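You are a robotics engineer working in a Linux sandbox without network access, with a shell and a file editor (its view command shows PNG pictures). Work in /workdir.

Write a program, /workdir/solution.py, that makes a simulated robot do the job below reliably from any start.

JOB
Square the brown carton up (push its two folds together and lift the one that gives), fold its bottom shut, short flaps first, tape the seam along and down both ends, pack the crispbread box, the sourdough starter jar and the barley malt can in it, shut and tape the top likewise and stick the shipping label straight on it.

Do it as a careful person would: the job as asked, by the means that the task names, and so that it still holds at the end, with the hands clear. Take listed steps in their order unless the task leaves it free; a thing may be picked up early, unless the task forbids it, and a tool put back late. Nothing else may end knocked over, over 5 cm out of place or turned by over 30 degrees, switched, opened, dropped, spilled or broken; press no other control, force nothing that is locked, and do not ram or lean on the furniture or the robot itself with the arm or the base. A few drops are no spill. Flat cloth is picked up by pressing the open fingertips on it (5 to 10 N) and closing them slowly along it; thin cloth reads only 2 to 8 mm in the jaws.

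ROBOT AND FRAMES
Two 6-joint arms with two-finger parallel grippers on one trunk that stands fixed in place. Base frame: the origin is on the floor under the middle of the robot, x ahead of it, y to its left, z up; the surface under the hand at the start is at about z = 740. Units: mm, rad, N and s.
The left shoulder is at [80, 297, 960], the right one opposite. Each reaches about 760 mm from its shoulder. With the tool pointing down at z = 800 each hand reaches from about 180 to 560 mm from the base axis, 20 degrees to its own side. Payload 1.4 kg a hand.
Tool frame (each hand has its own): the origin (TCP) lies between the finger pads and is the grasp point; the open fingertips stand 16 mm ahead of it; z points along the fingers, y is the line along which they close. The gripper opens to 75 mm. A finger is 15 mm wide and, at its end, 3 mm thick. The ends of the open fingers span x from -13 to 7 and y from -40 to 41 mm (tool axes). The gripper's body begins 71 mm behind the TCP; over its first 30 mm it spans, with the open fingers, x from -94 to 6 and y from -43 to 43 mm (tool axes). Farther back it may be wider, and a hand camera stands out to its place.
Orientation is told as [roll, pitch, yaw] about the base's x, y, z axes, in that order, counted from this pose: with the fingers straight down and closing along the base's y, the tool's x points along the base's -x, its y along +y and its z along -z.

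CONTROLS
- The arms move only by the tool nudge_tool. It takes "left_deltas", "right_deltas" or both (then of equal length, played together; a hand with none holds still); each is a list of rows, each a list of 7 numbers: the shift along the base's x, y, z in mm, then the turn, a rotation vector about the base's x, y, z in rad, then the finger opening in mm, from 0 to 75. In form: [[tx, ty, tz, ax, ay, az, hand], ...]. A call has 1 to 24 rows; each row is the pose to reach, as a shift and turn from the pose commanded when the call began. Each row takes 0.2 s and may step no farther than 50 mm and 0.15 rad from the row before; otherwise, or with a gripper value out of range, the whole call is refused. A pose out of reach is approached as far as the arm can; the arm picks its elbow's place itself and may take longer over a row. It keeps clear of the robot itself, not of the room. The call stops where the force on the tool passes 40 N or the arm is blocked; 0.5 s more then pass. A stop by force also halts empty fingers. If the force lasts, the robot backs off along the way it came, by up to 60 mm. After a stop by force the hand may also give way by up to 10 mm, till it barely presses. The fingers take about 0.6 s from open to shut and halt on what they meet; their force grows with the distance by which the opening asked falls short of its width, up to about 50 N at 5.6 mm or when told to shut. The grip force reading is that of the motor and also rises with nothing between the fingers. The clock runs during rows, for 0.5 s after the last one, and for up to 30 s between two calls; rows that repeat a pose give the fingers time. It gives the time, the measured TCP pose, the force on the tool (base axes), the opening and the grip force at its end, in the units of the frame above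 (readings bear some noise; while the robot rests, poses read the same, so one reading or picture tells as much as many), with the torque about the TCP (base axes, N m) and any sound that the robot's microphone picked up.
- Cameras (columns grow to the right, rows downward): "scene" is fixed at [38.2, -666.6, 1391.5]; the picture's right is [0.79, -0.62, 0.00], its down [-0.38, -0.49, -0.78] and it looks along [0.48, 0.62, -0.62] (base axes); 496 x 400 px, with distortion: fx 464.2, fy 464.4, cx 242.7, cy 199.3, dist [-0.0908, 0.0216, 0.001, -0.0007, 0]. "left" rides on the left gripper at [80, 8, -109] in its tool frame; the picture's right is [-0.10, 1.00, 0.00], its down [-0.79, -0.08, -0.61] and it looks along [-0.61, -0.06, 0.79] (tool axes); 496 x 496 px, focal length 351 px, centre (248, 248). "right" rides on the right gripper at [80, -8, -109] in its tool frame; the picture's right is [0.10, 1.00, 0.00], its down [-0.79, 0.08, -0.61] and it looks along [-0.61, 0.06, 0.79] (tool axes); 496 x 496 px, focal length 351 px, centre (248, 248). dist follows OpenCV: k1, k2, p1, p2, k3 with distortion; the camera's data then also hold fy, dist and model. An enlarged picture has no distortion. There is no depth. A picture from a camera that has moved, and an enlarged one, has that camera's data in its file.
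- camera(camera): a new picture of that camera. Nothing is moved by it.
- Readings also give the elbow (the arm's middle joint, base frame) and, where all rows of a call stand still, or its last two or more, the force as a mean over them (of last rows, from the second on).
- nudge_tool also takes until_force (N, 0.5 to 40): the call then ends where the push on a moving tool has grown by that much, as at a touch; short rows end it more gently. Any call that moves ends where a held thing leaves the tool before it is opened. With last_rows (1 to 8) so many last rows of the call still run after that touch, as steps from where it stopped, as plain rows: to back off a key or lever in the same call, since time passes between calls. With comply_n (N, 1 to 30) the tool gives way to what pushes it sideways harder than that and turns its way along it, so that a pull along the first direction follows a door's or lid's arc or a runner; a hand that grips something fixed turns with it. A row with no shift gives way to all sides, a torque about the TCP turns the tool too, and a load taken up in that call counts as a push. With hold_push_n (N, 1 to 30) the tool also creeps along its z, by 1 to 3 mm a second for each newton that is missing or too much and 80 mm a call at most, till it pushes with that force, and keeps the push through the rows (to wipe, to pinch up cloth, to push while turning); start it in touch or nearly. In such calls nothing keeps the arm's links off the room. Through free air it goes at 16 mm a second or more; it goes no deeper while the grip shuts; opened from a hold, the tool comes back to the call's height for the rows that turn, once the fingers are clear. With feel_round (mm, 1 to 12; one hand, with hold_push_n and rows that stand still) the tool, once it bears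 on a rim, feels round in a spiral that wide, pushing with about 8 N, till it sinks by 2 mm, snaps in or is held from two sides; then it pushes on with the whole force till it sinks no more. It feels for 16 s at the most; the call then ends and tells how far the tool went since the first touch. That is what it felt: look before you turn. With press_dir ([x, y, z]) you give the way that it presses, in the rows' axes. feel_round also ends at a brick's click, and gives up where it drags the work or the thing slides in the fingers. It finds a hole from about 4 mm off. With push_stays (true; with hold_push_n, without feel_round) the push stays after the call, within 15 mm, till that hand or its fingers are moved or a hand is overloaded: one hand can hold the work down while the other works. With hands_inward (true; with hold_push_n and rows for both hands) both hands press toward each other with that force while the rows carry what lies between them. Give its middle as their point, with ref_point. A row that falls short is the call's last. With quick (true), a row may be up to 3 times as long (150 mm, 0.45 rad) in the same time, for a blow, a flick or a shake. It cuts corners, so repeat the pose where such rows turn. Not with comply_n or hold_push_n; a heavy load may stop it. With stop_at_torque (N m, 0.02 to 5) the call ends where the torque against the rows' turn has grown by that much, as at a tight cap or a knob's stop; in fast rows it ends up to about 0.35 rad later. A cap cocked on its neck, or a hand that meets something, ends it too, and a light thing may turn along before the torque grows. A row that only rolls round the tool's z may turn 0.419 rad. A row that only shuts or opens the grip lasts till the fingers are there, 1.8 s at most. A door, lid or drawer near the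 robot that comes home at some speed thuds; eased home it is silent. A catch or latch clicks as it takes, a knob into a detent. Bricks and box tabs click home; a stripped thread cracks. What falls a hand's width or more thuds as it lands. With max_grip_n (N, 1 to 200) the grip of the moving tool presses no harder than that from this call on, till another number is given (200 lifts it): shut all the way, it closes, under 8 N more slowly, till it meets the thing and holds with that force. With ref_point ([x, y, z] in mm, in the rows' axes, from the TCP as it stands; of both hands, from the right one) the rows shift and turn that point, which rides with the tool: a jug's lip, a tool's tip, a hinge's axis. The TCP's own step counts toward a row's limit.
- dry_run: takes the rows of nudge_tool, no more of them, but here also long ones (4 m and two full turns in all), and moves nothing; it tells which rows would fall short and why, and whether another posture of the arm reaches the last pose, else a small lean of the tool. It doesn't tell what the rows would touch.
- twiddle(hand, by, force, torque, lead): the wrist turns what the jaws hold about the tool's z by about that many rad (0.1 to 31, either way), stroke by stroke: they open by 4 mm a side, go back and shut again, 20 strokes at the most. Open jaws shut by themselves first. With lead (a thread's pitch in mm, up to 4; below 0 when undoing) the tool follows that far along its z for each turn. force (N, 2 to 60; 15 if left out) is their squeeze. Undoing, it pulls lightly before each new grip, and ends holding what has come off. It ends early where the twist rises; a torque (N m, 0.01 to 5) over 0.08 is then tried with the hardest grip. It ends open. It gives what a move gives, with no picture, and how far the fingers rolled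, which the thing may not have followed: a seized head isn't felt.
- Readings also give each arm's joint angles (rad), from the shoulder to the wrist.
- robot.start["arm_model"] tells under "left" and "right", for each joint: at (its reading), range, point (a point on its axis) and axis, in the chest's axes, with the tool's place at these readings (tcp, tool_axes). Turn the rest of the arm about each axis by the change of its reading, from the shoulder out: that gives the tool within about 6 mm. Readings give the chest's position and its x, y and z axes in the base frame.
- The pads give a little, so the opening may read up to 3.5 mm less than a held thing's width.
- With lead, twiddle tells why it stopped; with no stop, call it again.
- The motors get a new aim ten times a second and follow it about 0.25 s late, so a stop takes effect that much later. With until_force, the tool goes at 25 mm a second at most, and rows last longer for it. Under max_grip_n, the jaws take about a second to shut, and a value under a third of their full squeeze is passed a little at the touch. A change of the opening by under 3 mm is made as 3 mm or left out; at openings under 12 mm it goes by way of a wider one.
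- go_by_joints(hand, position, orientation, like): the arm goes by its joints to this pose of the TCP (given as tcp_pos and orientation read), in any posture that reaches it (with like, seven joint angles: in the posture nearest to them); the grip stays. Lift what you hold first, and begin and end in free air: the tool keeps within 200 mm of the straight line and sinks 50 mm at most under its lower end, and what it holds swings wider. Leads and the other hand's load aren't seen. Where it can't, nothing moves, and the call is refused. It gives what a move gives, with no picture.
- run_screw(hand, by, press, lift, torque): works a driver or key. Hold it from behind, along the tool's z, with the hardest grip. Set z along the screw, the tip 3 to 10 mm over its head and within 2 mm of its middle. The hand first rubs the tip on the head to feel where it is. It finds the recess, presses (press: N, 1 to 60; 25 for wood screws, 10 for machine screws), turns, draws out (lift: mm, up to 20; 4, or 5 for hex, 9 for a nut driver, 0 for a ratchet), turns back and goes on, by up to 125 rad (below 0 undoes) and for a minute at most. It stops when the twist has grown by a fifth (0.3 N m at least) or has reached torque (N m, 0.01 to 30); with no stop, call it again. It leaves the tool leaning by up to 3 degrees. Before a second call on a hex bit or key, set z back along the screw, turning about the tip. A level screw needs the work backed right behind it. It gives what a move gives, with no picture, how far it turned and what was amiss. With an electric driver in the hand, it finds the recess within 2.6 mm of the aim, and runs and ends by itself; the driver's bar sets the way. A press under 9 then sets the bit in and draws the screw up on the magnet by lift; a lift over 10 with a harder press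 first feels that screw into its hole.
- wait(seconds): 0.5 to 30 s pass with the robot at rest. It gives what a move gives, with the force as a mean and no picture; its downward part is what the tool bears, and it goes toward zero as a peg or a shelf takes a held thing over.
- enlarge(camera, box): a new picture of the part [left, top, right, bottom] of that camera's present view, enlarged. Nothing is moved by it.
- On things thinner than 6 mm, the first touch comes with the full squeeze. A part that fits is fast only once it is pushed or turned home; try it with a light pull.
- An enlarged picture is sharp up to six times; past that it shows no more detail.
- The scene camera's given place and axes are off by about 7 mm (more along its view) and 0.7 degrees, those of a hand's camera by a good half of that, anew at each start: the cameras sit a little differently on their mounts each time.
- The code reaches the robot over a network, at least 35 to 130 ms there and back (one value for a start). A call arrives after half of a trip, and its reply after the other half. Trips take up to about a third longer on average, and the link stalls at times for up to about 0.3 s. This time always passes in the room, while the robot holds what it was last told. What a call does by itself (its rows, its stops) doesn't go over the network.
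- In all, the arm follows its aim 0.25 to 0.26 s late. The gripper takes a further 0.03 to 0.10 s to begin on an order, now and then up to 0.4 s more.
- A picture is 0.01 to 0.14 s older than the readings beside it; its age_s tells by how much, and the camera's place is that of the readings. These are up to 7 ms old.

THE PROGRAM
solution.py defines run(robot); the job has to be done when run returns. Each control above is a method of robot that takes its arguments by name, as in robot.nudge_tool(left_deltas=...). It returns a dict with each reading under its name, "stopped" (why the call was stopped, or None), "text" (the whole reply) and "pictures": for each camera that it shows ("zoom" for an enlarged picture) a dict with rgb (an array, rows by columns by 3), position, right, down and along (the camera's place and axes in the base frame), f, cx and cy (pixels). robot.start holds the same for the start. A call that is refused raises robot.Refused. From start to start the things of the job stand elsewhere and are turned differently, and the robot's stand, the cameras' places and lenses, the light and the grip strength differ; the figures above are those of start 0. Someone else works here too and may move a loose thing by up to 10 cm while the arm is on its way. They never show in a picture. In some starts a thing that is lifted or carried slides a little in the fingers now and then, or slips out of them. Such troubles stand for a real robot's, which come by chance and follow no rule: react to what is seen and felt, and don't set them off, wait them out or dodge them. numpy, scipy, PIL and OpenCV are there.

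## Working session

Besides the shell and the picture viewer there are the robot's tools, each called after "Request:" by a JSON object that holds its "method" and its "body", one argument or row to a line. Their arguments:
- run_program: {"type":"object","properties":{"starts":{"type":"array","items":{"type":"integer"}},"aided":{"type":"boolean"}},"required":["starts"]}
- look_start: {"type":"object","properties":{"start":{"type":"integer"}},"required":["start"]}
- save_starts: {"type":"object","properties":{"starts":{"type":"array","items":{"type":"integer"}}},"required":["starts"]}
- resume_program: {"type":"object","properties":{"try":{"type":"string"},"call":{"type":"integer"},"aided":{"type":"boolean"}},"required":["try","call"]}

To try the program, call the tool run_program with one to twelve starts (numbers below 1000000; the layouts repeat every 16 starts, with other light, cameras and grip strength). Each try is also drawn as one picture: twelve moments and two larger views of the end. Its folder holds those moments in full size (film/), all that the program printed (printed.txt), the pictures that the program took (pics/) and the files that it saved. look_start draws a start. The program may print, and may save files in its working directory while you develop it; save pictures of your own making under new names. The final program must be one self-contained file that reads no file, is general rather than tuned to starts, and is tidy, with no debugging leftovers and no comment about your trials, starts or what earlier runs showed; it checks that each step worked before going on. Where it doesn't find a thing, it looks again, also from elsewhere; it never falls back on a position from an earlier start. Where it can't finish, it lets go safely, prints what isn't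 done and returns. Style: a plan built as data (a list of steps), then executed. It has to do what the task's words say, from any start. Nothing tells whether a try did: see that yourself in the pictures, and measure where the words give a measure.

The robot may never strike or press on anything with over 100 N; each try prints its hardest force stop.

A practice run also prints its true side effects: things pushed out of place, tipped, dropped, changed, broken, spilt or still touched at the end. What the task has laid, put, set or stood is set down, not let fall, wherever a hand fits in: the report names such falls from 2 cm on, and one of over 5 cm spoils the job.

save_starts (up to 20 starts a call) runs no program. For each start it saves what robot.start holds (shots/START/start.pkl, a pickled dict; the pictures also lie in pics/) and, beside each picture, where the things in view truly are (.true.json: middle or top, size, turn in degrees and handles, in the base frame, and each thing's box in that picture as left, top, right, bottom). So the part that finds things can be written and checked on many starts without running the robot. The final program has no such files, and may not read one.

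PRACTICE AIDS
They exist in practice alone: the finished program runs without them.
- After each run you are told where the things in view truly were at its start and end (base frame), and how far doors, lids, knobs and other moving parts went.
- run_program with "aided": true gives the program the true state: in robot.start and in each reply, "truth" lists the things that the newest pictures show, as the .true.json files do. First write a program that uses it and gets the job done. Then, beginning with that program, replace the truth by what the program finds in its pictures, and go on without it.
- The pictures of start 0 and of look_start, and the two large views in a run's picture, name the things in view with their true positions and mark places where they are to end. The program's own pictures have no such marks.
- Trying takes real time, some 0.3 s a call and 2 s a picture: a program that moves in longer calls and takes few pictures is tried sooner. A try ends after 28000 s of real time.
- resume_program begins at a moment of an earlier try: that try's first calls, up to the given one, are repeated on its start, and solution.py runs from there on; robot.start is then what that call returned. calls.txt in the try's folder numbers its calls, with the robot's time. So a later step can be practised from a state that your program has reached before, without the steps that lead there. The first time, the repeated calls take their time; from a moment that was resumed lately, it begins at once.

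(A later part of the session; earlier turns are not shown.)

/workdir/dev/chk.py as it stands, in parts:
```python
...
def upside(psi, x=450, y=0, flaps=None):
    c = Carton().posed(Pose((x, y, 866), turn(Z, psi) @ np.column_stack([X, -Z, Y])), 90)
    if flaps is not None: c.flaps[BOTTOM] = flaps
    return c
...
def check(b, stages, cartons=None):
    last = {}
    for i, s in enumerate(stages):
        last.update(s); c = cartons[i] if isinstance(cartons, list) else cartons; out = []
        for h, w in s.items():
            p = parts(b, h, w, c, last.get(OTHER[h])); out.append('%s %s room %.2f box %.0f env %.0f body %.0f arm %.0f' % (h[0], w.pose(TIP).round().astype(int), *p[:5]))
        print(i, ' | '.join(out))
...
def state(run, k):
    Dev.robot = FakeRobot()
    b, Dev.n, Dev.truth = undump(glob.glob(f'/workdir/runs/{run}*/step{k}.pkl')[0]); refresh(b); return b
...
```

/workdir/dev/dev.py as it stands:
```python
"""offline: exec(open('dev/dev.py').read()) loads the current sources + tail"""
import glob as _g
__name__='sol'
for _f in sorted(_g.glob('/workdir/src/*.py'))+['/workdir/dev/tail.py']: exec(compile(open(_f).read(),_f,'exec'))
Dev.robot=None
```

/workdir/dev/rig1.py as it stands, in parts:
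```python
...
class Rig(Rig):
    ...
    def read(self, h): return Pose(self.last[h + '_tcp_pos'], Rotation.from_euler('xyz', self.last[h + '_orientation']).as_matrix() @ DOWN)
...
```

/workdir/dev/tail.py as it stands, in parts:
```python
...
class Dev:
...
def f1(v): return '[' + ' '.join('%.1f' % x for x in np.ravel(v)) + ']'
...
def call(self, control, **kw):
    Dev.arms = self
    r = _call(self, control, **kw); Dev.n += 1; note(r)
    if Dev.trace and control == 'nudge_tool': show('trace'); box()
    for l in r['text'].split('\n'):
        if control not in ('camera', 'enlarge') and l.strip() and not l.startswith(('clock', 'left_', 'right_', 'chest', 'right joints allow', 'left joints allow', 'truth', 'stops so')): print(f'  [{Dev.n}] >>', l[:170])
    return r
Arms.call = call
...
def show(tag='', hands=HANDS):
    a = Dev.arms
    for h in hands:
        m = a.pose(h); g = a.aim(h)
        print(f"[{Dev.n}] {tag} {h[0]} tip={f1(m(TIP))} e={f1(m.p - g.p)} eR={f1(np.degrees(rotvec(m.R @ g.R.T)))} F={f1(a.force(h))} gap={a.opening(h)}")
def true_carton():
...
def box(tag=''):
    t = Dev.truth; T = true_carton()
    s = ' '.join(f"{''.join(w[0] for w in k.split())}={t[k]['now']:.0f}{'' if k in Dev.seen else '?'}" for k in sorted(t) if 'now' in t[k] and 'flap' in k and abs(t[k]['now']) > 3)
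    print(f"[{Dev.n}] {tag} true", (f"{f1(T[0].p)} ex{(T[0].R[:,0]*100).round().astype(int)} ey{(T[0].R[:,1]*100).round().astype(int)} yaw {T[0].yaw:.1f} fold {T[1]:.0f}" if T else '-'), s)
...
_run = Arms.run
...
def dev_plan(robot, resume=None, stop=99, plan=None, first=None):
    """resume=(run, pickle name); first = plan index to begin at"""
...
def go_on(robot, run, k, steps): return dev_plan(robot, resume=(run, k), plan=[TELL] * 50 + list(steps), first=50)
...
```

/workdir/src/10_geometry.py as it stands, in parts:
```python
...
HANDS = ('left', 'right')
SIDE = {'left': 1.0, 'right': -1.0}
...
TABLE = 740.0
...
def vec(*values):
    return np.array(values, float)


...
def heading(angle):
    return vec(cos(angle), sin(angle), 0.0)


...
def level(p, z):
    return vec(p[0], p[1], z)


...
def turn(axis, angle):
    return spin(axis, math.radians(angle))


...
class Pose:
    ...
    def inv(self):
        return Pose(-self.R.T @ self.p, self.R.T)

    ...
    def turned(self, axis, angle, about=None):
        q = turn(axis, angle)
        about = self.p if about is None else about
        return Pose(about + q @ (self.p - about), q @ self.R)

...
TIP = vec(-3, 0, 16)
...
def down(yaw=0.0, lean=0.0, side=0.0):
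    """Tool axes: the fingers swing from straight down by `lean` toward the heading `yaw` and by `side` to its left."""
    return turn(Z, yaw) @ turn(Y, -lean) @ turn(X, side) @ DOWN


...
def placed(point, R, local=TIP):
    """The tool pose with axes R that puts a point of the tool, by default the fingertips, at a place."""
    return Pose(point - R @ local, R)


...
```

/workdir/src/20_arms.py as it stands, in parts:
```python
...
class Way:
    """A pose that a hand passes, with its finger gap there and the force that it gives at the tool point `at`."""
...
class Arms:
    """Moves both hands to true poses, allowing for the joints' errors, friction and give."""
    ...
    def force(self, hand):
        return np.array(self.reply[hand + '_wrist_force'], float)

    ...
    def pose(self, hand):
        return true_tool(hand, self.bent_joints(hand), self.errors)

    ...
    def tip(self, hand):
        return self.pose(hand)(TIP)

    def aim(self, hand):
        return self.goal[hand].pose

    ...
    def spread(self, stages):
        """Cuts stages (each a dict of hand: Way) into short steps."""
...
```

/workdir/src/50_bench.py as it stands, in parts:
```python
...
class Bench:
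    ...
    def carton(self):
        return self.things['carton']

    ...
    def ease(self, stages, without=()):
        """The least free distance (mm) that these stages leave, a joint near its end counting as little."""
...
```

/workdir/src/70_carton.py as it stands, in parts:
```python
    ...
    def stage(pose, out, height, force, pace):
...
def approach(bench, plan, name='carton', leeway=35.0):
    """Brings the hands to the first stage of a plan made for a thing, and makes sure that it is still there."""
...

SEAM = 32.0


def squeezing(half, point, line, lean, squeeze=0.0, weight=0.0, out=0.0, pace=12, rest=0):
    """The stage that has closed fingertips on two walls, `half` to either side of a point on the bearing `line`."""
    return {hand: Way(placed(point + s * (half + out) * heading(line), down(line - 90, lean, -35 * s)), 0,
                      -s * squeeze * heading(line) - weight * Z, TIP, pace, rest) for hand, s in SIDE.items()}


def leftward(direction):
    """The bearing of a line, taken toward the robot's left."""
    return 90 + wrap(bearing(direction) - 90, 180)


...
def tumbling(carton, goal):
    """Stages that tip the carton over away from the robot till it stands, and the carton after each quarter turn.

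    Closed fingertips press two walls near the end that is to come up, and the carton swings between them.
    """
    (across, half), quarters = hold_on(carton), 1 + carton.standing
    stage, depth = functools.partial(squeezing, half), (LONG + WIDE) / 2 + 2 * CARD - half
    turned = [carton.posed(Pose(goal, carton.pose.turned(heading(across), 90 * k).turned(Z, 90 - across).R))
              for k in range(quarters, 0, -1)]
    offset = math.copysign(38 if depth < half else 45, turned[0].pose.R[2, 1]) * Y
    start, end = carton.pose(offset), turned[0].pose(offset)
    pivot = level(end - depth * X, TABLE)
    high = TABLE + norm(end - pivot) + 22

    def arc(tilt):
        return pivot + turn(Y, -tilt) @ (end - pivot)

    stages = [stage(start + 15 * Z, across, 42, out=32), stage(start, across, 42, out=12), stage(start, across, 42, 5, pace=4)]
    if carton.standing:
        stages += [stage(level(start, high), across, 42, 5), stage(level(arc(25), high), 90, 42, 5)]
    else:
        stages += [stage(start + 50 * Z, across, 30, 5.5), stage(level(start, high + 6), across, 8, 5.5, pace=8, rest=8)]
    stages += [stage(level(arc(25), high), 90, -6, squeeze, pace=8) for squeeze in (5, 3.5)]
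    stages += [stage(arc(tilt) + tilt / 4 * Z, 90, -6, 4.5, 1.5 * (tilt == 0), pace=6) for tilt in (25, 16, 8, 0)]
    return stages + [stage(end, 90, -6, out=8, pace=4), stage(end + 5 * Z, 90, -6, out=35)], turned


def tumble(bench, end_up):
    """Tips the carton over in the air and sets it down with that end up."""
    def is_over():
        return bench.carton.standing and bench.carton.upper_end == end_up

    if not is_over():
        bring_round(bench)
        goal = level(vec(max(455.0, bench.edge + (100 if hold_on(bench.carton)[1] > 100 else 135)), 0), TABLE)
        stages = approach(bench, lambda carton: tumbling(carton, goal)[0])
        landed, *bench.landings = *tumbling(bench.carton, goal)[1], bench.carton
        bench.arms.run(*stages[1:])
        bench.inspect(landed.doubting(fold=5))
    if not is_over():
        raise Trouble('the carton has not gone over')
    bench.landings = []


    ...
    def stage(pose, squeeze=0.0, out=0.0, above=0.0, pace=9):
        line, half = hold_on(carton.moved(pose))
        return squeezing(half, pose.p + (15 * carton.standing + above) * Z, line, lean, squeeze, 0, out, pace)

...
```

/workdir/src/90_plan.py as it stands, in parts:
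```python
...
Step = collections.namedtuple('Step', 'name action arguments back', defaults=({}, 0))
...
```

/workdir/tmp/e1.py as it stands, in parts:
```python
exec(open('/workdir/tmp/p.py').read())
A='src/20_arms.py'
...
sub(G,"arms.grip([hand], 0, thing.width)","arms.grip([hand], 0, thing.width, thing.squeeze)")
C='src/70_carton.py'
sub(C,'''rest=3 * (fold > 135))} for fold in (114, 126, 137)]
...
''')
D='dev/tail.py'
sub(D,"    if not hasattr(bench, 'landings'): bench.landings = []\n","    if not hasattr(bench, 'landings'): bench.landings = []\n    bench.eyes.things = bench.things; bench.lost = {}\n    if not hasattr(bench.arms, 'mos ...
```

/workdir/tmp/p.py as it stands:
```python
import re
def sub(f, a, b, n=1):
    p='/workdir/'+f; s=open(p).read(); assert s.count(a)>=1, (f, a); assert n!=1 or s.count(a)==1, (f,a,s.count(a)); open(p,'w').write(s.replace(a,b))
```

View /workdir/tmp/a.png

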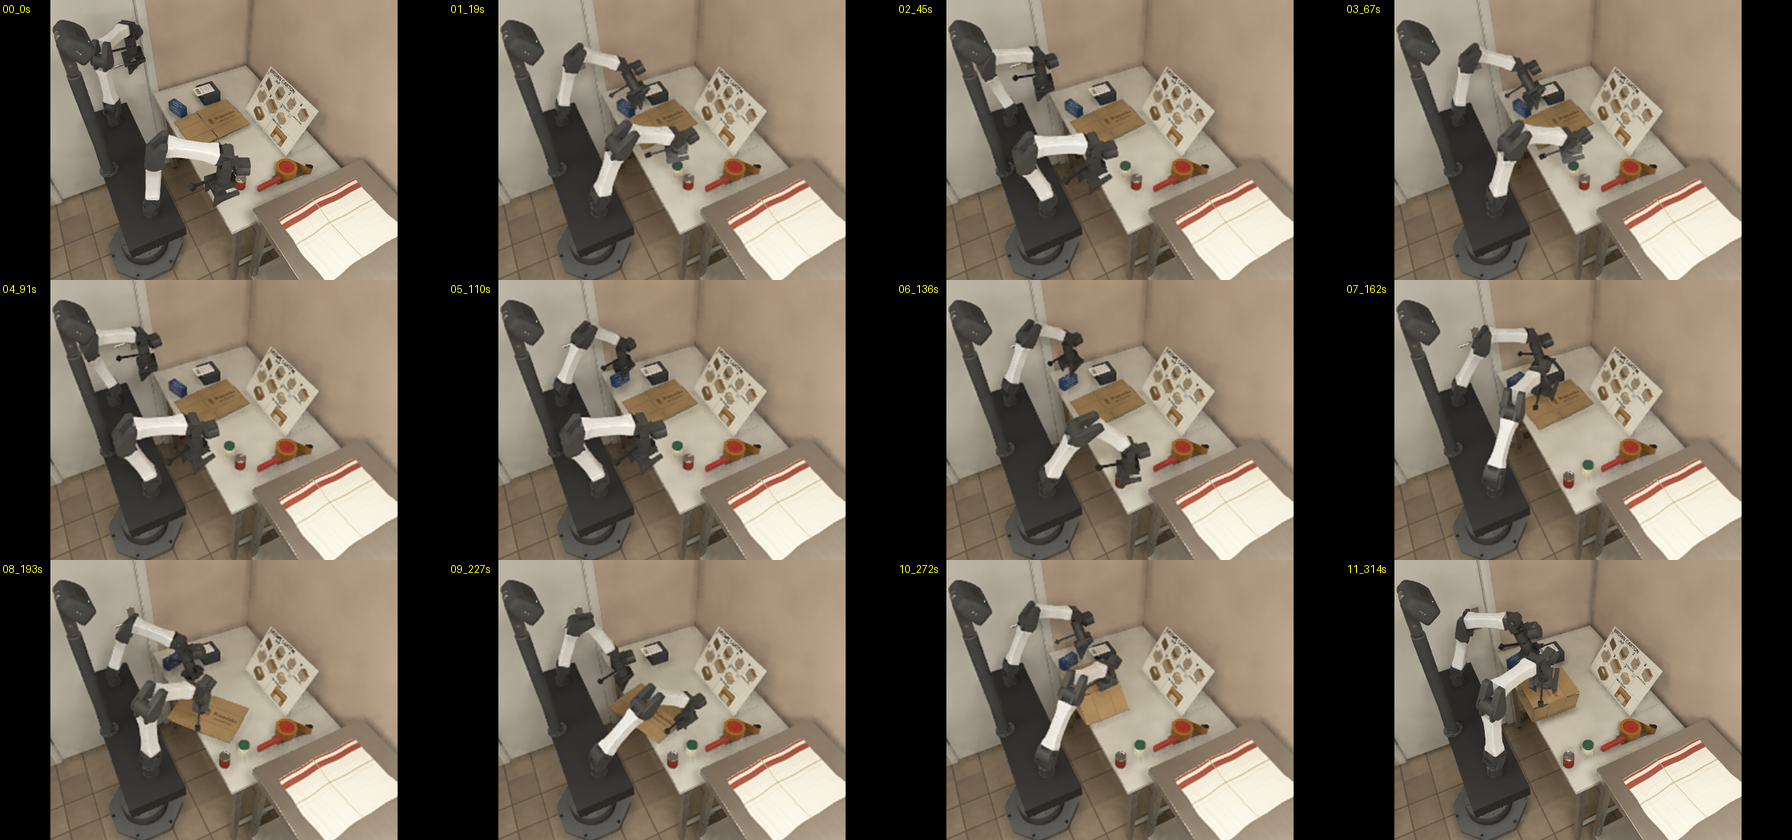

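```bash
cd /workdir; cat > dev/exp.py <<'E'
TRIES = 1
def fine(b, stages, n=3):
    a = b.arms; steps = a.spread(stages)
    for i in range(0, len(steps), n):
        _run(a, *[{h: Way(w.pose, w.gap, w.force, w.at, 99) for h, w in s.items()} for s in steps[i:i + n]])
        T = true_carton(); tips = [T[0].inv()(a.tip(h)) for h in HANDS] if T else []
        print(f'[{Dev.n}]', ' '.join(f'{h[0]} {f1(a.tip(h))} e{f1(a.tip(h) - a.aim(h)(TIP))} Fy {a.force(h)[1]:.1f}' for h in HANDS), '| on', *map(f1, tips), 'fold %.0f' % T[1] if T else '', 'roll %.0f tilt %.0f' % (np.degrees(np.arcsin(T[0].R[2, 0])), np.degrees(np.arcsin(T[0].R[2, 1]))) if T else '')
def test(b):
    goal = level(vec(max(455.0, b.edge + 100), 0), TABLE)
    stages = approach(b, lambda c: tumbling(c, goal)[0])
    fine(b, stages[1:7], 2)
def run(robot):
    go_on(robot, '090_start26', 4, [Step('t', test)])
E
dev/build
```

```text
2674 lines
```

Request:
{"method": "resume_program", "body": {
  "try": "090_start26",
  "call": 172,
  "aided": true
}}

```text
start 26: the program ran to its end; ended at 313 s after 24 calls; force stops 0; side effects: pk carton right is still touched; pk carton left is still touched; pk carton left bottom is still touched; picture: runs/092_start26/film.png
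truly, at the start (base frame, mm): brown carton middle [497.0, 164.0, 742.0], turned 6.0 degrees; crispbread box middle [433.0, 345.0, 773.0], turned 110.0 degrees; brown carton inside top [501.0, 119.0, 818.0], turned 6.0 degrees; sourdough starter jar middle [494.0, -192.0, 776.0], turned 125.0 degrees; barley malt can middle [506.0, -285.0, 775.0], turned -123.0 degrees; shipping label middle [620.0, 385.0, 815.0], turned -89.0 degrees; bakery door lever middle [238.0, 636.0, 1021.0], turned to -0.0 degrees (shut 0.0, open 40.0); bakery door middle [-50.0, 636.0, 999.0], turned to 0.0 degrees (shut 0.0, open 100.0); brown carton left top flap middle [454.0, 245.0, 748.0], turned to 0.0 degrees (shut 90.0, open 0.0)
truly, at the end (base frame, mm): brown carton middle [288.0, 0.0, 908.0], turned -87.0 degrees; crispbread box middle [427.0, 418.0, 773.0], turned -161.0 degrees; brown carton inside top [368.0, 6.0, 947.0], turned -87.0 degrees; sourdough starter jar middle [502.0, -325.0, 776.0], turned 125.0 degrees; barley malt can middle [392.0, -341.0, 775.0], turned -122.0 degrees; shipping label middle [620.0, 385.0, 815.0], turned -89.0 degrees; brown carton left bottom flap middle [365.0, 112.0, 985.0], turned to 0.1 degrees (shut 90.0, open 0.0); brown carton right bottom flap middle [378.0, -111.0, 990.0], turned to -0.0 degrees (shut 90.0, open 0.0); brown carton right wall middle [371.0, -113.0, 905.0], turned to 85.3 degrees (shut 90.0, open 0.0); brown carton left wall middle [359.0, 110.0, 900.0], turned to 85.3 degrees (shut 90.0, open 0.0); brown carton right top flap middle [365.0, -116.0, 820.0], turned to -0.0 degrees (shut 90.0, open 0.0); brown carton left top flap middle [352.0, 107.0, 815.0], turned to 1.2 degrees (shut 90.0, open 0.0); brown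 carton back bottom flap middle [448.0, -1.0, 985.0], turned to 0.3 degrees (shut 90.0, open 0.0); brown carton front bottom flap middle [295.0, 2.0, 997.0], turned to 0.0 degrees (shut 90.0, open 0.0); brown carton back wall middle [442.0, -3.0, 897.0], turned to 94.7 degrees (shut 90.0, open 0.0); brown carton back top flap middle [435.0, -6.0, 808.0], turned to 0.0 degrees (shut 90.0, open 0.0)
truly, parts that move: bakery door lever turns from 0 (shut) to 40 (open) degrees: -0 at the start, -0 to -0 on the way, -0 at the end; bakery door turns from 0 (shut) to 100 (open) degrees: 0 at the start, 0 to 0 on the way, 0 at the end; brown carton left top flap turns from 90 (shut) to 0 (open) degrees: 0 at the start, 0 to 1.3 on the way, 1.2 at the end; brown carton back bottom flap turns from 90 (shut) to 0 (open) degrees: 0.3 at the start, 0.3 to 0.3 on the way, 0.3 at the end; brown carton back wall turns from 90 (shut) to 0 (open) degrees: 91.9 at the start, 91.9 to 94.7 on the way, 94.7 at the end; brown carton right bottom flap turns from 90 (shut) to 0 (open) degrees: -0 at the start, -0 to -0 on the way, -0 at the end; brown carton right wall turns from 90 (shut) to 0 (open) degrees: 88.1 at the start, 85.3 to 88.1 on the way, 85.3 at the end; brown carton left bottom flap turns from 90 (shut) to 0 (open) degrees: 0.1 at the start, 0.1 to 0.1 on the way, 0.1 at the end
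```

```bash
cd /workdir; cut -c1-230 runs/092_start26/log.txt
```

```text
== step 50 after call 172 clock 286.0 real 0 t
[173]  l tip=[401.7 113.0 988.7] e=[-0.4 -0.8 6.4] eR=[-0.3 -0.7 -0.6] F=[3.1 -1.8 0.8] gap=0.0
[173]  r tip=[398.5 -63.0 965.1] e=[-0.3 -0.6 1.3] eR=[-0.1 -0.1 0.1] F=[4.1 1.7 2.2] gap=0.0
[177] see carton [462.2 22.4 818.5] yaw -87.9 fold 88 flaps [[0, 0, 0, 0], [0, 0, 0, 0]] | err [0.3 -0.1 0.2] 0.4deg fold 88  m=0.79 moved 0
[178] l [418.5 150.9 825.3] e[-0.8 -2.3 1.8] Fy 1.0 r [426.4 -111.5 822.5] e[-2.8 -0.5 -0.9] Fy -0.7 | on [-129.6 -39.5 7.0] [132.9 -39.5 4.2] fold 88 roll 0 tilt -0
[179] l [418.6 134.7 821.3] e[-1.1 -7.7 2.8] Fy 1.7 r [425.9 -96.2 819.4] e[-2.9 4.2 1.0] Fy -2.2 | on [-114.5 -39.9 3.0] [116.6 -39.5 1.1] fold 87 roll 0 tilt -0
[180] l [420.9 132.5 819.9] e[0.9 -2.0 1.4] Fy 7.8 r [430.6 -93.5 820.9] e[2.2 -1.1 2.5] Fy -6.6 | on [-114.1 -38.2 1.5] [112.1 -39.8 2.5] fold 87 roll 0 tilt -0
[181] l [423.8 132.4 840.5] e[3.7 -2.0 2.1] Fy 3.1 r [435.8 -91.0 842.0] e[7.3 1.4 3.6] Fy -2.8 | on [-113.0 -37.5 2.0] [110.8 -39.2 3.4] fold 87 roll -0 tilt -7
[182] l [418.7 132.4 858.9] e[-1.3 -2.1 0.5] Fy 3.8 r [430.9 -91.1 859.2] e[2.4 1.3 0.8] Fy -3.7 | on [-112.3 -37.7 3.3] [111.4 -39.4 3.3] fold 86 roll -0 tilt -14
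[183] l [422.5 132.5 877.5] e[2.5 -2.0 1.7] Fy 4.3 r [432.6 -90.6 876.3] e[4.1 1.8 0.5] Fy -4.4 | on [-112.3 -38.1 3.7] [111.0 -39.4 2.2] fold 86 roll -0 tilt -22
[184] l [422.0 131.7 890.9] e[1.9 -2.7 0.5] Fy 4.0 r [432.5 -90.9 892.4] e[4.0 1.5 2.0] Fy -5.3 | on [-111.8 -38.6 5.0] [111.0 -39.0 2.1] fold 86 roll 1 tilt -28
[185] l [421.9 131.7 906.2] e[1.8 -2.8 1.1] Fy 3.9 r [432.2 -90.8 908.2] e[3.6 1.6 3.1] Fy -4.9 | on [-112.0 -38.4 6.5] [110.7 -38.0 2.6] fold 86 roll 1 tilt -37
[186] l [420.6 132.4 920.3] e[0.5 -2.0 0.4] Fy 4.6 r [431.5 -89.8 921.4] e[2.9 2.6 1.5] Fy -4.1 | on [-111.1 -39.1 7.5] [111.4 -37.0 1.9] fold 86 roll 2 tilt -48
[187] l [420.3 132.6 933.4] e[0.2 -1.9 -1.2] Fy 4.1 r [431.0 -89.8 937.3] e[2.5 2.6 2.6] Fy -5.1 | on [-111.7 -43.8 11.4] [110.7 -37.2 3.5] fold 86 roll 3 tilt -82
[188] l [420.8 132.0 947.5] e[0.8 -2.4 -2.1] Fy 4.6 r [431.1 -89.6 951.0] e[2.6 2.8 1.4] Fy -5.3 | on [-110.8 -42.4 11.8] [110.9 -36.5 4.1] fold 86 roll 3 tilt -86
[189] l [417.6 132.1 947.2] e[-2.4 -2.4 -2.3] Fy 3.6 r [427.8 -90.0 950.4] e[-0.7 2.4 0.9] Fy -5.5 | on [-111.7 -42.7 11.9] [110.4 -36.6 4.1] fold 86 roll 2 tilt -87
[190] l [417.8 132.1 947.3] e[-2.2 -2.4 -2.2] Fy 2.8 r [427.9 -90.0 950.5] e[-0.6 2.4 1.0] Fy -4.5 | on [-111.8 -43.6 11.5] [110.3 -37.4 3.6] fold 86 roll 3 tilt -86
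[191] l [417.9 132.1 947.4] e[-2.1 -2.4 -2.1] Fy 4.1 r [428.0 -90.0 950.6] e[-0.5 2.4 1.1] Fy -4.5 | on [-111.7 -43.7 11.6] [110.3 -37.5 3.7] fold 86 roll 3 tilt -86
[192] l [418.0 132.1 947.5] e[-2.0 -2.4 -2.0] Fy 3.6 r [428.1 -90.0 950.7] e[-0.4 2.4 1.2] Fy -4.3 | on [-111.8 -42.8 11.7] [110.3 -36.6 3.8] fold 86 roll 3 tilt -86
[193] l [407.3 126.7 946.1] e[-0.9 -1.7 -1.6] Fy 5.9 r [416.0 -96.9 947.2] e[1.9 1.5 -0.6] Fy -3.1 | on [-113.3 -43.8 13.6] [110.2 -38.3 4.6] fold 86 roll 2 tilt -88
[194] l [394.9 121.0 944.3] e[-1.4 -1.4 -1.8] Fy 6.9 r [400.9 -102.7 942.8] e[1.0 1.8 -3.2] Fy -3.6 | on [-111.9 -44.2 15.0] [111.7 -38.2 5.3] fold 86 roll 1 tilt -89
[195] l [383.6 114.9 943.8] e[-0.8 -1.6 -0.5] Fy 5.9 r [387.5 -108.7 943.2] e[1.9 1.8 -1.2] Fy -2.2 | on [-112.3 -44.1 15.4] [111.0 -39.2 4.1] fold 85 roll 1 tilt -86
[196] l [377.0 112.6 942.7] e[-1.5 -0.9 -0.8] Fy 3.4 r [378.5 -111.7 943.2] e[-0.0 1.8 -0.3] Fy -1.2 | on [-112.0 -43.9 14.8] [112.0 -37.7 3.2] fold 85 roll 1 tilt -85
== step 51 after call 196 clock 312.7 real 49 END
```

```bash
cd /workdir; grep -l "stand the carton" runs/*/log.txt | tail -30 | tr '\n' ' '; grep -n "tumbling" -A28 src_083/70_carton.py | sed -n 1,32p
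```

```text
runs/061_start4/log.txt runs/062_start4/log.txt runs/083_start0/log.txt runs/083_start2/log.txt runs/085_start0/log.txt runs/085_start5/log.txt runs/086_start5/log.txt runs/088_start5/log.txt runs/088_start6/log.txt runs/090_start26/log.txt runs/090_start28/log.txt runs/091_start26/log.txt 139:def tumbling(carton, axis, angle, offset, goal):
140-    """Stages that tip the carton over by that angle, away from the robot, and the carton after them.
141-
142-    Closed fingertips press the two walls across `axis`, at `offset` along the carton's y, and it swings between them.
143-    """
144-    half, depth = (LONG / 2 + CARD, WIDE / 2 + CARD) if axis[0] else (WIDE / 2 + CARD, LONG / 2 + CARD)
145-    across = 90 + wrap(bearing(carton.pose.R @ axis) - 90, 180)
146-    landed = carton.posed(Pose(goal, carton.pose.turned(heading(across), angle).turned(Z, 90 - across).R))
147-    start, end = carton.pose(offset * Y), landed.pose(offset * Y)
148-    pivot = level(end - depth * X, TABLE)
149-    high = TABLE + norm(end - pivot) + 20
150-
151-    def stage(point, line, lean, squeeze=0.0, weight=0.0, out=0.0, pace=12):
152-        return {hand: Way(placed(point + s * (half + out) * heading(line), down(line - 90, lean, -35 * s)), 0,
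153-                          -s * squeeze * heading(line) - weight * Z, pace=pace) for hand, s in SIDE.items()}
154-
155-    def arc(tilt):
156-        return pivot + turn(Y, -tilt) @ (end - pivot)
157-
158-    stages = [stage(start + 15 * Z, across, 42, out=32), stage(start, across, 42, out=12), stage(start, across, 42, 5, pace=4)]
159-    if angle == 90:
160-        stages += [stage(start + 50 * Z, across, 30, 5), stage(level(start, high), across, 8, 5)]
161-    else:
162-        stages += [stage(level(start, high), across, 42, 5), stage(level(arc(25), high), 90, 42, 5)]
163-    stages += [stage(level(arc(25), high), 90, -6, squeeze) for squeeze in (5, 3.5)]
164-    stages += [stage(arc(tilt) + tilt / 4 * Z, 90, -6, 4.5, 1.5 * (tilt == 0), pace=6) for tilt in (25, 16, 8, 0)]
165-    return stages + [stage(end, 90, -6, out=8, pace=4), stage(end + 5 * Z, 90, -6, out=35)], landed
166-
167-
--
171:    stages = approach(bench, lambda carton: tumbling(carton, axis, angle, offset, goal)[0])
172-    bench.arms.run(*stages[1:])
```

```bash
cd /workdir; cat > tmp/e.py <<'E'
exec(open('/workdir/tmp/p.py').read())
sub('src/70_carton.py', '''    stages = [stage(start + 15 * Z, across, 42, out=32), stage(start, across, 42, out=12), stage(start, across, 42, 5, pace=4)]
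    if carton.standing:
        stages += [stage(level(start, high), across, 42, 5), stage(level(arc(25), high), 90, 42, 5)]
    else:
        stages += [stage(start + 50 * Z, across, 30, 5.5), stage(level(start, high + 6), across, 8, 5.5, pace=8, rest=8)]
    stages += [stage(level(arc(25), high), 90, -6, squeeze, pace=8) for squeeze in (5, 3.5)]
    stages += [stage(arc(tilt) + tilt / 4 * Z, 90, -6, 4.5, 1.5 * (tilt == 0), pace=6) for tilt in (25, 16, 8, 0)]
''', '''    stages = [stage(start + 15 * Z, across, 42, out=32), stage(start, across, 42, out=12),
              stage(start, across, 42, SQUEEZE, pace=4, rest=2)]
    if carton.standing:
        stages += [stage(level(start, high), across, 42, SQUEEZE), stage(level(arc(25), high), 90, 42, SQUEEZE)]
    else:
        stages += [stage(start + 50 * Z, across, 30, SQUEEZE, pace=8), stage(level(start, high + 6), across, 8, SQUEEZE, pace=8, rest=4)]
    stages += [stage(level(arc(25), high), 90, -6, SQUEEZE, pace=8)]
    stages += [stage(arc(tilt) + tilt / 4 * Z, 90, -6, SQUEEZE, 1.5 * (tilt == 0), pace=6) for tilt in (25, 16, 8, 0)]
''')
sub('src/70_carton.py', '''SEAM = 32.0
''', '''SEAM = 32.0
SQUEEZE = 9.0
''')
sub('dev/tail.py', '''    if Dev.trace and control == 'nudge_tool': show('trace'); box()
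''', '''    if Dev.trace and control == 'nudge_tool':
        T = true_carton(); tips = [T[0].inv()(self.tip(h)) for h in HANDS] if T else []
        print(f'[{Dev.n}]', ' '.join(f'{h[0]} {f1(self.tip(h))} Fy {self.force(h)[1]:.1f}' for h in HANDS), '| on', *map(f1, tips), 'fold %.0f' % T[1] if T else '', 'ex%s ey%s' % tuple((100 * T[0].R[:, k]).round().astype(int) for k in (0, 1)) if T else '')
''')
E
python3 tmp/e.py; cat > dev/exp.py <<'E'
TRIES = 1
def short(self, steps): return _first(self, steps)[:12]
_first = Arms.first_of; Arms.first_of = short
def run(robot):
    Dev.trace = True
    dev_plan(robot, resume=('090_start26', 4), stop=5)
E
dev/build
```

```text
2671 lines
```

Request:
{"method": "resume_program", "body": {
  "try": "090_start26",
  "call": 172,
  "aided": true
}}

```text
start 26: the program ran to its end; ended at 317 s after 17 calls; force stops 0; side effects: none; picture: runs/093_start26/film.png
truly, at the start (base frame, mm): brown carton middle [497.0, 164.0, 742.0], turned 6.0 degrees; crispbread box middle [433.0, 345.0, 773.0], turned 110.0 degrees; brown carton inside top [501.0, 119.0, 818.0], turned 6.0 degrees; sourdough starter jar middle [494.0, -192.0, 776.0], turned 125.0 degrees; barley malt can middle [506.0, -285.0, 775.0], turned -123.0 degrees; shipping label middle [620.0, 385.0, 815.0], turned -89.0 degrees; bakery door lever middle [238.0, 636.0, 1021.0], turned to -0.0 degrees (shut 0.0, open 40.0); bakery door middle [-50.0, 636.0, 999.0], turned to 0.0 degrees (shut 0.0, open 100.0); brown carton left top flap middle [454.0, 245.0, 748.0], turned to 0.0 degrees (shut 90.0, open 0.0)
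truly, at the end (base frame, mm): brown carton middle [329.0, 7.0, 866.0], turned -59.0 degrees; crispbread box middle [427.0, 418.0, 773.0], turned -161.0 degrees; brown carton inside top [395.0, 46.0, 911.0], turned -59.0 degrees; sourdough starter jar middle [502.0, -325.0, 776.0], turned 125.0 degrees; barley malt can middle [392.0, -341.0, 775.0], turned -122.0 degrees; shipping label middle [620.0, 385.0, 815.0], turned -89.0 degrees; brown carton right bottom flap middle [461.0, -83.0, 951.0], turned to -0.0 degrees (shut 90.0, open 0.0); brown carton left bottom flap middle [349.0, 110.0, 951.0], turned to 0.1 degrees (shut 90.0, open 0.0); brown carton front bottom flap middle [329.0, 7.0, 955.0], turned to 0.0 degrees (shut 90.0, open 0.0); brown carton back bottom flap middle [481.0, 21.0, 955.0], turned to 0.3 degrees (shut 90.0, open 0.0); brown carton right wall middle [461.0, -83.0, 866.0], turned to 64.2 degrees (shut 90.0, open 0.0); brown carton left wall middle [349.0, 110.0, 866.0], turned to 64.2 degrees (shut 90.0, open 0.0); brown carton back wall middle [481.0, 21.0, 866.0], turned to 115.8 degrees (shut 90.0, open 0.0); brown carton right top flap middle [461.0, -83.0, 782.0], turned to -0.0 degrees (shut 90.0, open 0.0); brown carton front top flap middle [329.0, 7.0, 778.0], turned to 1.1 degrees (shut 90.0, open 0.0); brown carton back top flap middle [481.0, 21.0, 778.0], turned to 0.0 degrees (shut 90.0, open 0.0)
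truly, parts that move: bakery door lever turns from 0 (shut) to 40 (open) degrees: -0 at the start, -0 to -0 on the way, -0 at the end; bakery door turns from 0 (shut) to 100 (open) degrees: 0 at the start, 0 to 0 on the way, 0 at the end; brown carton left top flap turns from 90 (shut) to 0 (open) degrees: 0 at the start, 0 to 1.3 on the way, 1.2 at the end; brown carton back bottom flap turns from 90 (shut) to 0 (open) degrees: 0.3 at the start, 0.3 to 0.3 on the way, 0.3 at the end; brown carton back wall turns from 90 (shut) to 0 (open) degrees: 91.9 at the start, 91.9 to 129.1 on the way, 115.8 at the end; brown carton right bottom flap turns from 90 (shut) to 0 (open) degrees: -0 at the start, -0 to -0 on the way, -0 at the end; brown carton right wall turns from 90 (shut) to 0 (open) degrees: 88.1 at the start, 50.9 to 88.1 on the way, 64.2 at the end; brown carton left bottom flap turns from 90 (shut) to 0 (open) degrees: 0.1 at the start, 0.1 to 0.1 on the way, 0.1 at the end
```

```bash
cd /workdir; cut -c1-230 runs/093_start26/log.txt | tail -n +6
```

```text
[175] l [418.7 165.3 829.8] Fy 1.1 r [427.6 -122.0 832.3] Fy -1.1 | on [-144.0 -39.0 11.5] [143.4 -38.6 14.0] fold 88 ex[   3 -100    0] ey[100   3   0]
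[178] see carton [462.1 22.5 818.5] yaw -87.8 fold 88 flaps [[0, 0, 0, 0], [0, 0, 0, 0]] | err [0.2 -0.0 0.2] 0.5deg fold 88  m=0.79 moved 0
[179] l [418.3 131.8 821.3] Fy 6.9 r [427.9 -91.9 821.4] Fy -7.4 | on [-112.9 -42.0 3.0] [111.0 -43.5 3.1] fold 88 ex[   5 -100    0] ey[100   5   0]
[180] l [420.7 132.9 882.3] Fy 8.8 r [431.9 -91.1 884.0] Fy -7.5 | on [-113.4 -42.4 2.9] [110.8 -44.1 1.5] fold 88 ex[   6 -100    1] ey[ 91   5 -40]
[181] l [416.2 132.2 949.9] Fy 6.6 r [427.3 -89.6 950.3] Fy -6.8 | on [-111.6 -43.0 4.3] [110.4 -42.0 1.4] fold 87 ex[   6 -100    1] ey[ 52   2 -86]
[182] l [380.7 110.0 925.8] Fy 8.0 r [384.1 -112.7 925.7] Fy -7.5 | on [-111.7 -42.6 4.3] [111.0 -41.6 3.3] fold 87 ex[   2 -100    1] ey[ 27   0 -96]
[183] l [440.2 89.5 920.2] Fy 2.1 r [443.6 -89.2 919.2] Fy -1.7 | on [-55.6 -53.6 67.8] [104.7 -50.8 -11.2] fold 51 ex[ 46 -89   1] ey[   1   -1 -100]
[184] l [453.4 146.5 910.3] Fy -1.1 r [453.3 -149.0 909.5] Fy 0.8 | on [-89.3 -44.3 109.5] [164.8 -43.5 -41.3] fold 64 ex[ 51 -86   0] ey[   0    0 -100]
[184]  l tip=[453.5 144.5 911.1] e=[-1.5 -3.7 2.2] eR=[-1.4 0.5 0.3] F=[-0.7 -1.1 -2.8] gap=0.0
[184]  r tip=[453.3 -147.1 910.3] e=[-1.7 1.1 1.4] eR=[1.4 0.1 -0.2] F=[2.3 0.8 -2.3] gap=0.0
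[185] l [428.4 105.7 1014.1] Fy -0.5 r [409.8 -109.2 1043.5] Fy 1.6 | on [-67.0 -148.1 67.3] [108.3 -177.5 -58.4] fold 64 ex[ 51 -86   0] ey[   0    0 -100]
[186] l [384.3 52.6 1035.4] Fy -2.9 r [390.9 -99.5 1008.9] Fy 1.4 | on [-43.9 -169.4 2.3] [90.3 -142.9 -69.7] fold 64 ex[ 51 -86   0] ey[   0    0 -100]
[189] see carton [405.5 14.8 865.7] yaw -58.9 fold 64 flaps [[0, 0, 0, 0], [0, 0, 0, 0]] | err [0.7 1.0 -0.3] 0.5deg fold 64  m=0.85 moved 52
== step 5 after call 189 clock 316.5 real 62 END
```

```bash
cd /workdir; cat > tmp/e.py <<'E'
exec(open('/workdir/tmp/p.py').read())
s = open('/workdir/src/70_carton.py').read()
a = s.index('def squeezing('); b = s.index('def leftward(')
s = s[:a] + '''def squeezing(half, point, line, lean, squeeze=0.0, weight=0.0, out=0.0, pace=12, rest=0, roll=0):
    """The stage that has closed fingertips on two walls, `half` to either side of a point on the bearing `line`.

    Rolled fingertips touch with one corner each, so that the carton swings freely between them.
    """
    local = TIP + roll / 2 * X
    return {hand: Way(placed(point + s * (half + out) * heading(line), down(line - 90, lean, -35 * s) @ turn(Z, -roll * s), local),
                      0, -s * squeeze * heading(line) - weight * Z, local, pace, rest) for hand, s in SIDE.items()}


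''' + s[b:]
a = s.index('    offset = math.copysign(38'); b = s.index('def tumble(')
s = s[:a] + '''    offset = math.copysign(45 if carton.standing else 36, turned[0].pose.R[2, 1]) * Y
    start, end = carton.pose(offset), turned[0].pose(offset)
    high = TABLE + math.hypot(depth, end[2] - TABLE) + 22
    roll = 0 if carton.standing else 14
    stages = [stage(start + 15 * Z, across, 42, out=32, roll=roll), stage(start, across, 42, out=12, roll=roll),
              stage(start, across, 42, SQUEEZE, pace=4, rest=2, roll=roll)]
    if carton.standing:
        stages += [stage(level(start, high), across, 42, SQUEEZE, pace=8), stage(level(end, high), 90, 42, SQUEEZE, pace=8),
                   stage(level(end, high), 90, -6, SQUEEZE)]
    else:
        stages += [stage(start + 50 * Z, across, 30, SQUEEZE, pace=8, roll=roll),
                   stage(level(start, high), across, 8, SQUEEZE, pace=8, rest=4, roll=roll)]
    stage = functools.partial(stage, line=90, lean=0, roll=14)
    return stages + [stage(level(end, high), squeeze=SQUEEZE, pace=6, rest=8), stage(end + 6 * Z, squeeze=SQUEEZE, pace=5),
                     stage(end, squeeze=SQUEEZE, weight=1.5, pace=3, rest=1), stage(end, out=8, pace=4),
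                     stage(end + 5 * Z, out=35)], turned


''' + s[b:]
s = s.replace('SQUEEZE = 9.0', 'SQUEEZE = 8.5').replace('bench.edge + (100 if', 'bench.edge + (110 if')
open('/workdir/src/70_carton.py', 'w').write(s)
E
python3 tmp/e.py; grep -n "^TIP" src/*.py; cat > tmp/t2.py <<'E'
exec(open('/workdir/dev/chk.py').read())
b = state('090_start26', 4); b.arms.errors[[6, 24]] = -20
st, tr = tumbling(b.carton, vec(465, 0, TABLE))
check(b, st, [b.carton] * 3 + [None] * 2 + [tr[0]] * 5); print([round(b.ease([s], ['carton'])) for s in st])
c = upside(0, flaps=90); st, tr = tumbling(c, vec(490, 0, TABLE))
check(b, st, [c] * 3 + [None] * 4 + [tr[0]] * 4); print([round(b.ease([s], ['carton'])) for s in st])
E
python3 tmp/t2.py; dev/build
```

```text
src/10_geometry.py:141:TIP = vec(-3, 0, 16)
0 l [427 168 837] room 0.61 box 44 env 105 body 100 arm 288 | r [ 438 -125  837] room 0.71 box 40 env 105 body 117 arm 288
1 l [427 148 822] room 0.60 box 23 env 90 body 101 arm 248 | r [ 437 -105  822] room 0.70 box 21 env 90 body 116 arm 248
2 l [428 136 822] room 0.60 box 11 env 90 body 102 arm 224 | r [437 -93 822] room 0.71 box 9 env 90 body 116 arm 224
3 l [428 136 871] room 0.87 box 99 env 139 body 126 arm 224 | r [437 -93 871] room 0.98 box 99 env 139 body 139 arm 224
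4 l [429 136 942] room 0.63 box 99 env 210 body 118 arm 224 | r [438 -93 942] room 0.60 box 99 env 193 body 115 arm 224
5 l [472 115 941] room 0.31 box 11 env 200 body 75 arm 224 | r [ 472 -115  941] room 0.31 box 10 env 186 body 75 arm 224
6 l [472 115 907] room 0.44 box 11 env 172 body 92 arm 224 | r [ 472 -115  907] room 0.44 box 10 env 159 body 92 arm 224
7 l [472 115 901] room 0.46 box 11 env 168 body 95 arm 224 | r [ 472 -115  901] room 0.46 box 10 env 154 body 95 arm 224
8 l [472 123 901] room 0.45 box 19 env 163 body 93 arm 240 | r [ 472 -123  901] room 0.45 box 18 env 150 body 93 arm 240
9 l [472 150 906] room 0.39 box 46 env 153 body 85 arm 294 | r [ 472 -150  906] room 0.39 box 45 env 143 body 85 arm 294
[60, 60, 60, 60, 60, 25, 44, 47, 48, 39]
0 l [450 110 836] room 0.75 box 39 env 103 body 134 arm 216 | r [ 450 -110  836] room 0.75 box 39 env 103 body 134 arm 216
1 l [450  90 821] room 0.75 box 19 env 88 body 134 arm 176 | r [450 -90 821] room 0.75 box 19 env 88 body 134 arm 176
2 l [450  78 821] room 0.77 box 7 env 88 body 134 arm 152 | r [450 -78 821] room 0.77 box 7 env 88 body 134 arm 152
3 l [450  78 912] room 0.91 box 99 env 179 body 147 arm 152 | r [450 -78 912] room 0.91 box 99 env 179 body 147 arm 152
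4 l [490  78 912] room 1.08 box 99 env 179 body 178 arm 152 | r [490 -78 912] room 1.08 box 99 env 176 body 178 arm 152
5 l [490  78 912] room 0.07 box 99 env 180 body 50 arm 152 | r [490 -78 912] room 0.07 box 99 env 180 body 50 arm 152
6 l [497  80 911] room 0.25 box 99 env 179 body 83 arm 154 | r [497 -80 911] room 0.25 box 99 env 179 body 83 arm 154
7 l [497  80 842] room 0.44 box 10 env 111 body 112 arm 154 | r [497 -80 842] room 0.44 box 10 env 111 body 112 arm 154
8 l [497  80 836] room 0.46 box 10 env 105 body 115 arm 154 | r [497 -80 836] room 0.46 box 10 env 105 body 115 arm 154
9 l [497  88 836] room 0.46 box 18 env 105 body 114 arm 170 | r [497 -88 836] room 0.46 box 18 env 105 body 114 arm 170
10 l [497 115 841] room 0.47 box 45 env 110 body 108 arm 224 | r [ 497 -115  841] room 0.47 box 45 env 101 body 108 arm 224
[60, 60, 60, 60, 60, -24, 3, 32, 33, 35, 36]
2674 lines
```

```bash
cd /workdir; cat > tmp/e.py <<'E'
exec(open('/workdir/tmp/p.py').read())
sub('src/70_carton.py', 'stage(level(end, high), 90, -6, SQUEEZE)]', 'stage(level(end, high), 90, 6, SQUEEZE)]')
sub('src/70_carton.py', 'line=90, lean=0, roll=14', 'line=90, lean=6, roll=14')
E
python3 tmp/e.py; cat > dev/exp.py <<'E'
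TRIES = 1
def short(self, steps): return _first(self, steps)[:12 if Dev.trace else 24]
_first = Arms.first_of; Arms.first_of = short
def traced(b, end_up):
    global approach
    ap = approach
    def on(*a, **k): Dev.trace = False; r = ap(*a, **k); Dev.trace = True; return r
    approach = on
    try: tumble(b, end_up)
    finally: approach = ap; Dev.trace = False
PLAN = [s._replace(action=traced) if s.action is tumble else s for s in PLAN]
def run(robot):
    dev_plan(robot, resume=('090_start26', 4), stop=12)
E
dev/build
```

```text
2681 lines
```

Request:
{"method": "resume_program", "body": {
  "try": "090_start26",
  "call": 172,
  "aided": true
}}

```text
start 26: the program ran to its end; ended at 412 s after 76 calls; force stops 0; side effects: pk gun is still touched; picture: runs/094_start26/film.png
truly, at the start (base frame, mm): brown carton middle [497.0, 164.0, 742.0], turned 6.0 degrees; crispbread box middle [433.0, 345.0, 773.0], turned 110.0 degrees; brown carton inside top [501.0, 119.0, 818.0], turned 6.0 degrees; sourdough starter jar middle [494.0, -192.0, 776.0], turned 125.0 degrees; barley malt can middle [506.0, -285.0, 775.0], turned -123.0 degrees; shipping label middle [620.0, 385.0, 815.0], turned -89.0 degrees; bakery door lever middle [238.0, 636.0, 1021.0], turned to -0.0 degrees (shut 0.0, open 40.0); bakery door middle [-50.0, 636.0, 999.0], turned to 0.0 degrees (shut 0.0, open 100.0); brown carton left top flap middle [454.0, 245.0, 748.0], turned to 0.0 degrees (shut 90.0, open 0.0)
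truly, at the end (base frame, mm): brown carton middle [412.0, 98.0, 866.0], turned -149.0 degrees; crispbread box middle [427.0, 418.0, 773.0], turned -161.0 degrees; sourdough starter jar middle [502.0, -325.0, 776.0], turned 125.0 degrees; barley malt can middle [392.0, -341.0, 775.0], turned -122.0 degrees; shipping label middle [620.0, 385.0, 815.0], turned -89.0 degrees; red tape gun middle [703.0, -326.0, 777.0], turned 4.0 degrees; bakery door lever middle [238.0, 636.0, 1021.0], turned to -0.0 degrees (shut 0.0, open 40.0); brown carton front bottom flap middle [428.0, 72.0, 941.0], turned to 51.4 degrees (shut 90.0, open 0.0); brown carton back top flap middle [485.0, -38.0, 778.0], turned to 0.7 degrees (shut 90.0, open 0.0); brown carton back wall middle [485.0, -38.0, 866.0], turned to 92.6 degrees (shut 90.0, open 0.0); brown carton front top flap middle [413.0, 96.0, 778.0], turned to 2.0 degrees (shut 90.0, open 0.0); brown carton right bottom flap middle [386.0, -9.0, 911.0], turned to 93.9 degrees (shut 90.0, open 0.0); brown carton left bottom flap middle [511.0, 69.0, 911.0], turned to 93.9 degrees (shut 90.0, open 0.0); brown carton right wall middle [352.0, -27.0, 866.0], turned to 87.4 degrees (shut 90.0, open 0.0); brown carton back bottom flap middle [469.0, -12.0, 940.0], turned to 53.1 degrees (shut 90.0, open 0.0); brown carton right top flap middle [352.0, -27.0, 782.0], turned to -0.0 degrees (shut 90.0, open 0.0)
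truly, parts that move: bakery door lever turns from 0 (shut) to 40 (open) degrees: -0 at the start, -0 to -0 on the way, -0 at the end; bakery door turns from 0 (shut) to 100 (open) degrees: 0 at the start, 0 to 0 on the way, 0 at the end; brown carton left top flap turns from 90 (shut) to 0 (open) degrees: 0 at the start, 0 to 1.3 on the way, 1.2 at the end; brown carton back bottom flap turns from 90 (shut) to 0 (open) degrees: 0.3 at the start, -1.5 to 90.4 on the way, 53.1 at the end; brown carton back wall turns from 90 (shut) to 0 (open) degrees: 91.9 at the start, 91.9 to 93.5 on the way, 92.6 at the end; brown carton right bottom flap turns from 90 (shut) to 0 (open) degrees: -0 at the start, -0 to 172 on the way, 93.9 at the end; brown carton right wall turns from 90 (shut) to 0 (open) degrees: 88.1 at the start, 86.5 to 88.1 on the way, 87.4 at the end; brown carton left bottom flap turns from 90 (shut) to 0 (open) degrees: 0.1 at the start, 0.1 to 172 on the way, 93.9 at the end
```

```bash
cd /workdir; grep -E "\| on|^==|see carton|TROUBLE|least|!!" runs/094_start26/log.txt | cut -c1-175
```

```text
== step 4 after call 172 clock 286.0 real 0 stand the carton bottom up
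[177] see carton [462.3 22.4 818.5] yaw -87.8 fold 88 flaps [[0, 0, 0, 0], [0, 0, 0, 0]] | err [0.4 -0.1 0.2] 0.5deg fold 88  m=0.82 moved 0
[178] l [428.4 135.4 824.6] Fy 6.1 r [433.4 -92.4 825.2] Fy -6.6 | on [-114.3 -33.1 6.3] [113.6 -35.0 6.9] fold 88 ex[   3 -100    0] ey[100   3   0]
[179] l [427.4 135.7 886.8] Fy 7.3 r [439.5 -91.4 888.2] Fy -7.8 | on [-114.0 -33.6 6.3] [113.3 -36.9 6.9] fold 87 ex[   7 -100    0] ey[ 90   6 -44]
[180] l [430.4 133.7 943.1] Fy 7.6 r [434.7 -91.6 940.8] Fy -8.1 | on [-114.1 -38.5 12.3] [111.3 -40.9 12.1] fold 87 ex[   2 -100   -2] ey[  -5    2 -100]
[181] l [468.7 111.2 941.5] Fy 6.9 r [469.5 -111.8 941.8] Fy -6.5 | on [-111.8 -37.9 11.6] [111.2 -40.5 12.2] fold 87 ex[   0 -100   -1] ey[  -7    1 -100]
[182] l [473.9 112.9 908.3] Fy 9.0 r [469.9 -112.4 910.0] Fy -8.3 | on [-114.8 -38.2 11.2] [110.5 -39.7 11.6] fold 87 ex[  -2 -100    0] ey[  -5    0 -100]
[183] l [470.9 115.4 901.2] Fy 1.2 r [470.3 -115.5 905.4] Fy -1.8 | on [-117.8 -35.2 11.5] [113.0 -39.4 10.9] fold 86 ex[   0 -100    0] ey[   0    0 -100]
[184] l [471.4 148.6 906.3] Fy -0.7 r [473.5 -150.4 909.6] Fy 1.0 | on [-151.0 -40.3 12.0] [148.0 -43.6 14.1] fold 86 ex[   0 -100    0] ey[   0    0 -100]
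[185] l [439.1 244.3 1072.9] Fy 0.3 r [408.9 -135.0 1050.7] Fy -0.5 | on [-246.8 -206.9 -20.3] [132.6 -184.7 -50.5] fold 86 ex[   0 -100    0] ey[   0    0 -100]
[186] l [390.8 50.3 1031.4] Fy 3.8 r [399.7 -99.3 1009.8] Fy -0.4 | on [-52.7 -165.4 -68.6] [96.9 -143.8 -59.7] fold 86 ex[   0 -100    0] ey[   0    0 -100]
[187] l [391.3 52.9 1031.9] Fy 3.6 r [398.8 -99.7 1010.2] Fy -1.3 | on [-55.4 -165.9 -68.1] [97.3 -144.2 -60.5] fold 86 ex[   0 -100    0] ey[   0    0 -100]
[190] see carton [459.4 -0.5 865.7] yaw -89.7 fold 86 flaps [[0, 0, 0, 0], [0, 0, 0, 0]] | err [0.0 1.9 -0.3] 0.3deg fold 86  m=0.90 moved 6
== step 5 after call 190 clock 317.9 real 51 fold the short bottom flaps
[195] see carton [459.2 -1.0 865.7] yaw -89.9 fold 86 flaps [[0, 0, 0, 0], [0, 0, 0, 0]] | err [-0.2 1.4 -0.3] 0.1deg fold 86  m=0.69 moved 1
[203] see carton [457.8 1.3 865.7] yaw -90.8 fold 87 flaps [[0, 92, 0, 92], [0, 0, 0, 0]] | err [1.4 0.4 -0.3] 0.3deg fold 87 lb=100 rb=100 m=0.91 moved 3
== step 6 after call 203 clock 339.8 real 100 fold the long bottom flaps
[208] see carton [457.1 0.7 865.7] yaw -91.0 fold 87 flaps [[0, 92, 0, 92], [0, 0, 0, 0]] | err [0.7 -0.2 -0.3] 0.2deg fold 87 lb=100 rb=100 m=0.99 moved 1
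[214] see carton [450.1 33.6 865.7] yaw -146.9 fold 88 flaps [[0, 92, 0, 92], [0, 0, 0, 0]] | err [-0.3 0.3 -0.3] 0.4deg fold 87 lb=94 rb=94 m=0.86 moved 0
[219] see carton [449.7 33.9 865.7] yaw -147.3 fold 87 flaps [[0, 92, 0, 92], [0, 0, 0, 0]] | err [-0.7 0.6 -0.3] 0.0deg fold 87 lb=94 rb=94 m=0.91 moved 1
[238] see carton [449.3 30.9 865.7] yaw -149.2 fold 88 flaps [[52, 92, 54, 92], [0, 0, 0, 0]] | err [0.5 1.2 -0.3] 0.1deg fold 87 bb=53 fb=51 lb=94 rb=94 m=0.90 moved 3
== step 7 after call 238 clock 395.3 real 205 fetch the tape gun for the bottom
TROUBLE 7 Trouble('stopped in row 3 (right hand): the arm was blocked') after_stop:489 < run:477 < run_stages:2587 < lift:1270 < pick_gun:2045 < fetch_gun:2075
== step 99 after call 248 clock 411.6 real 231 END FAILED
```

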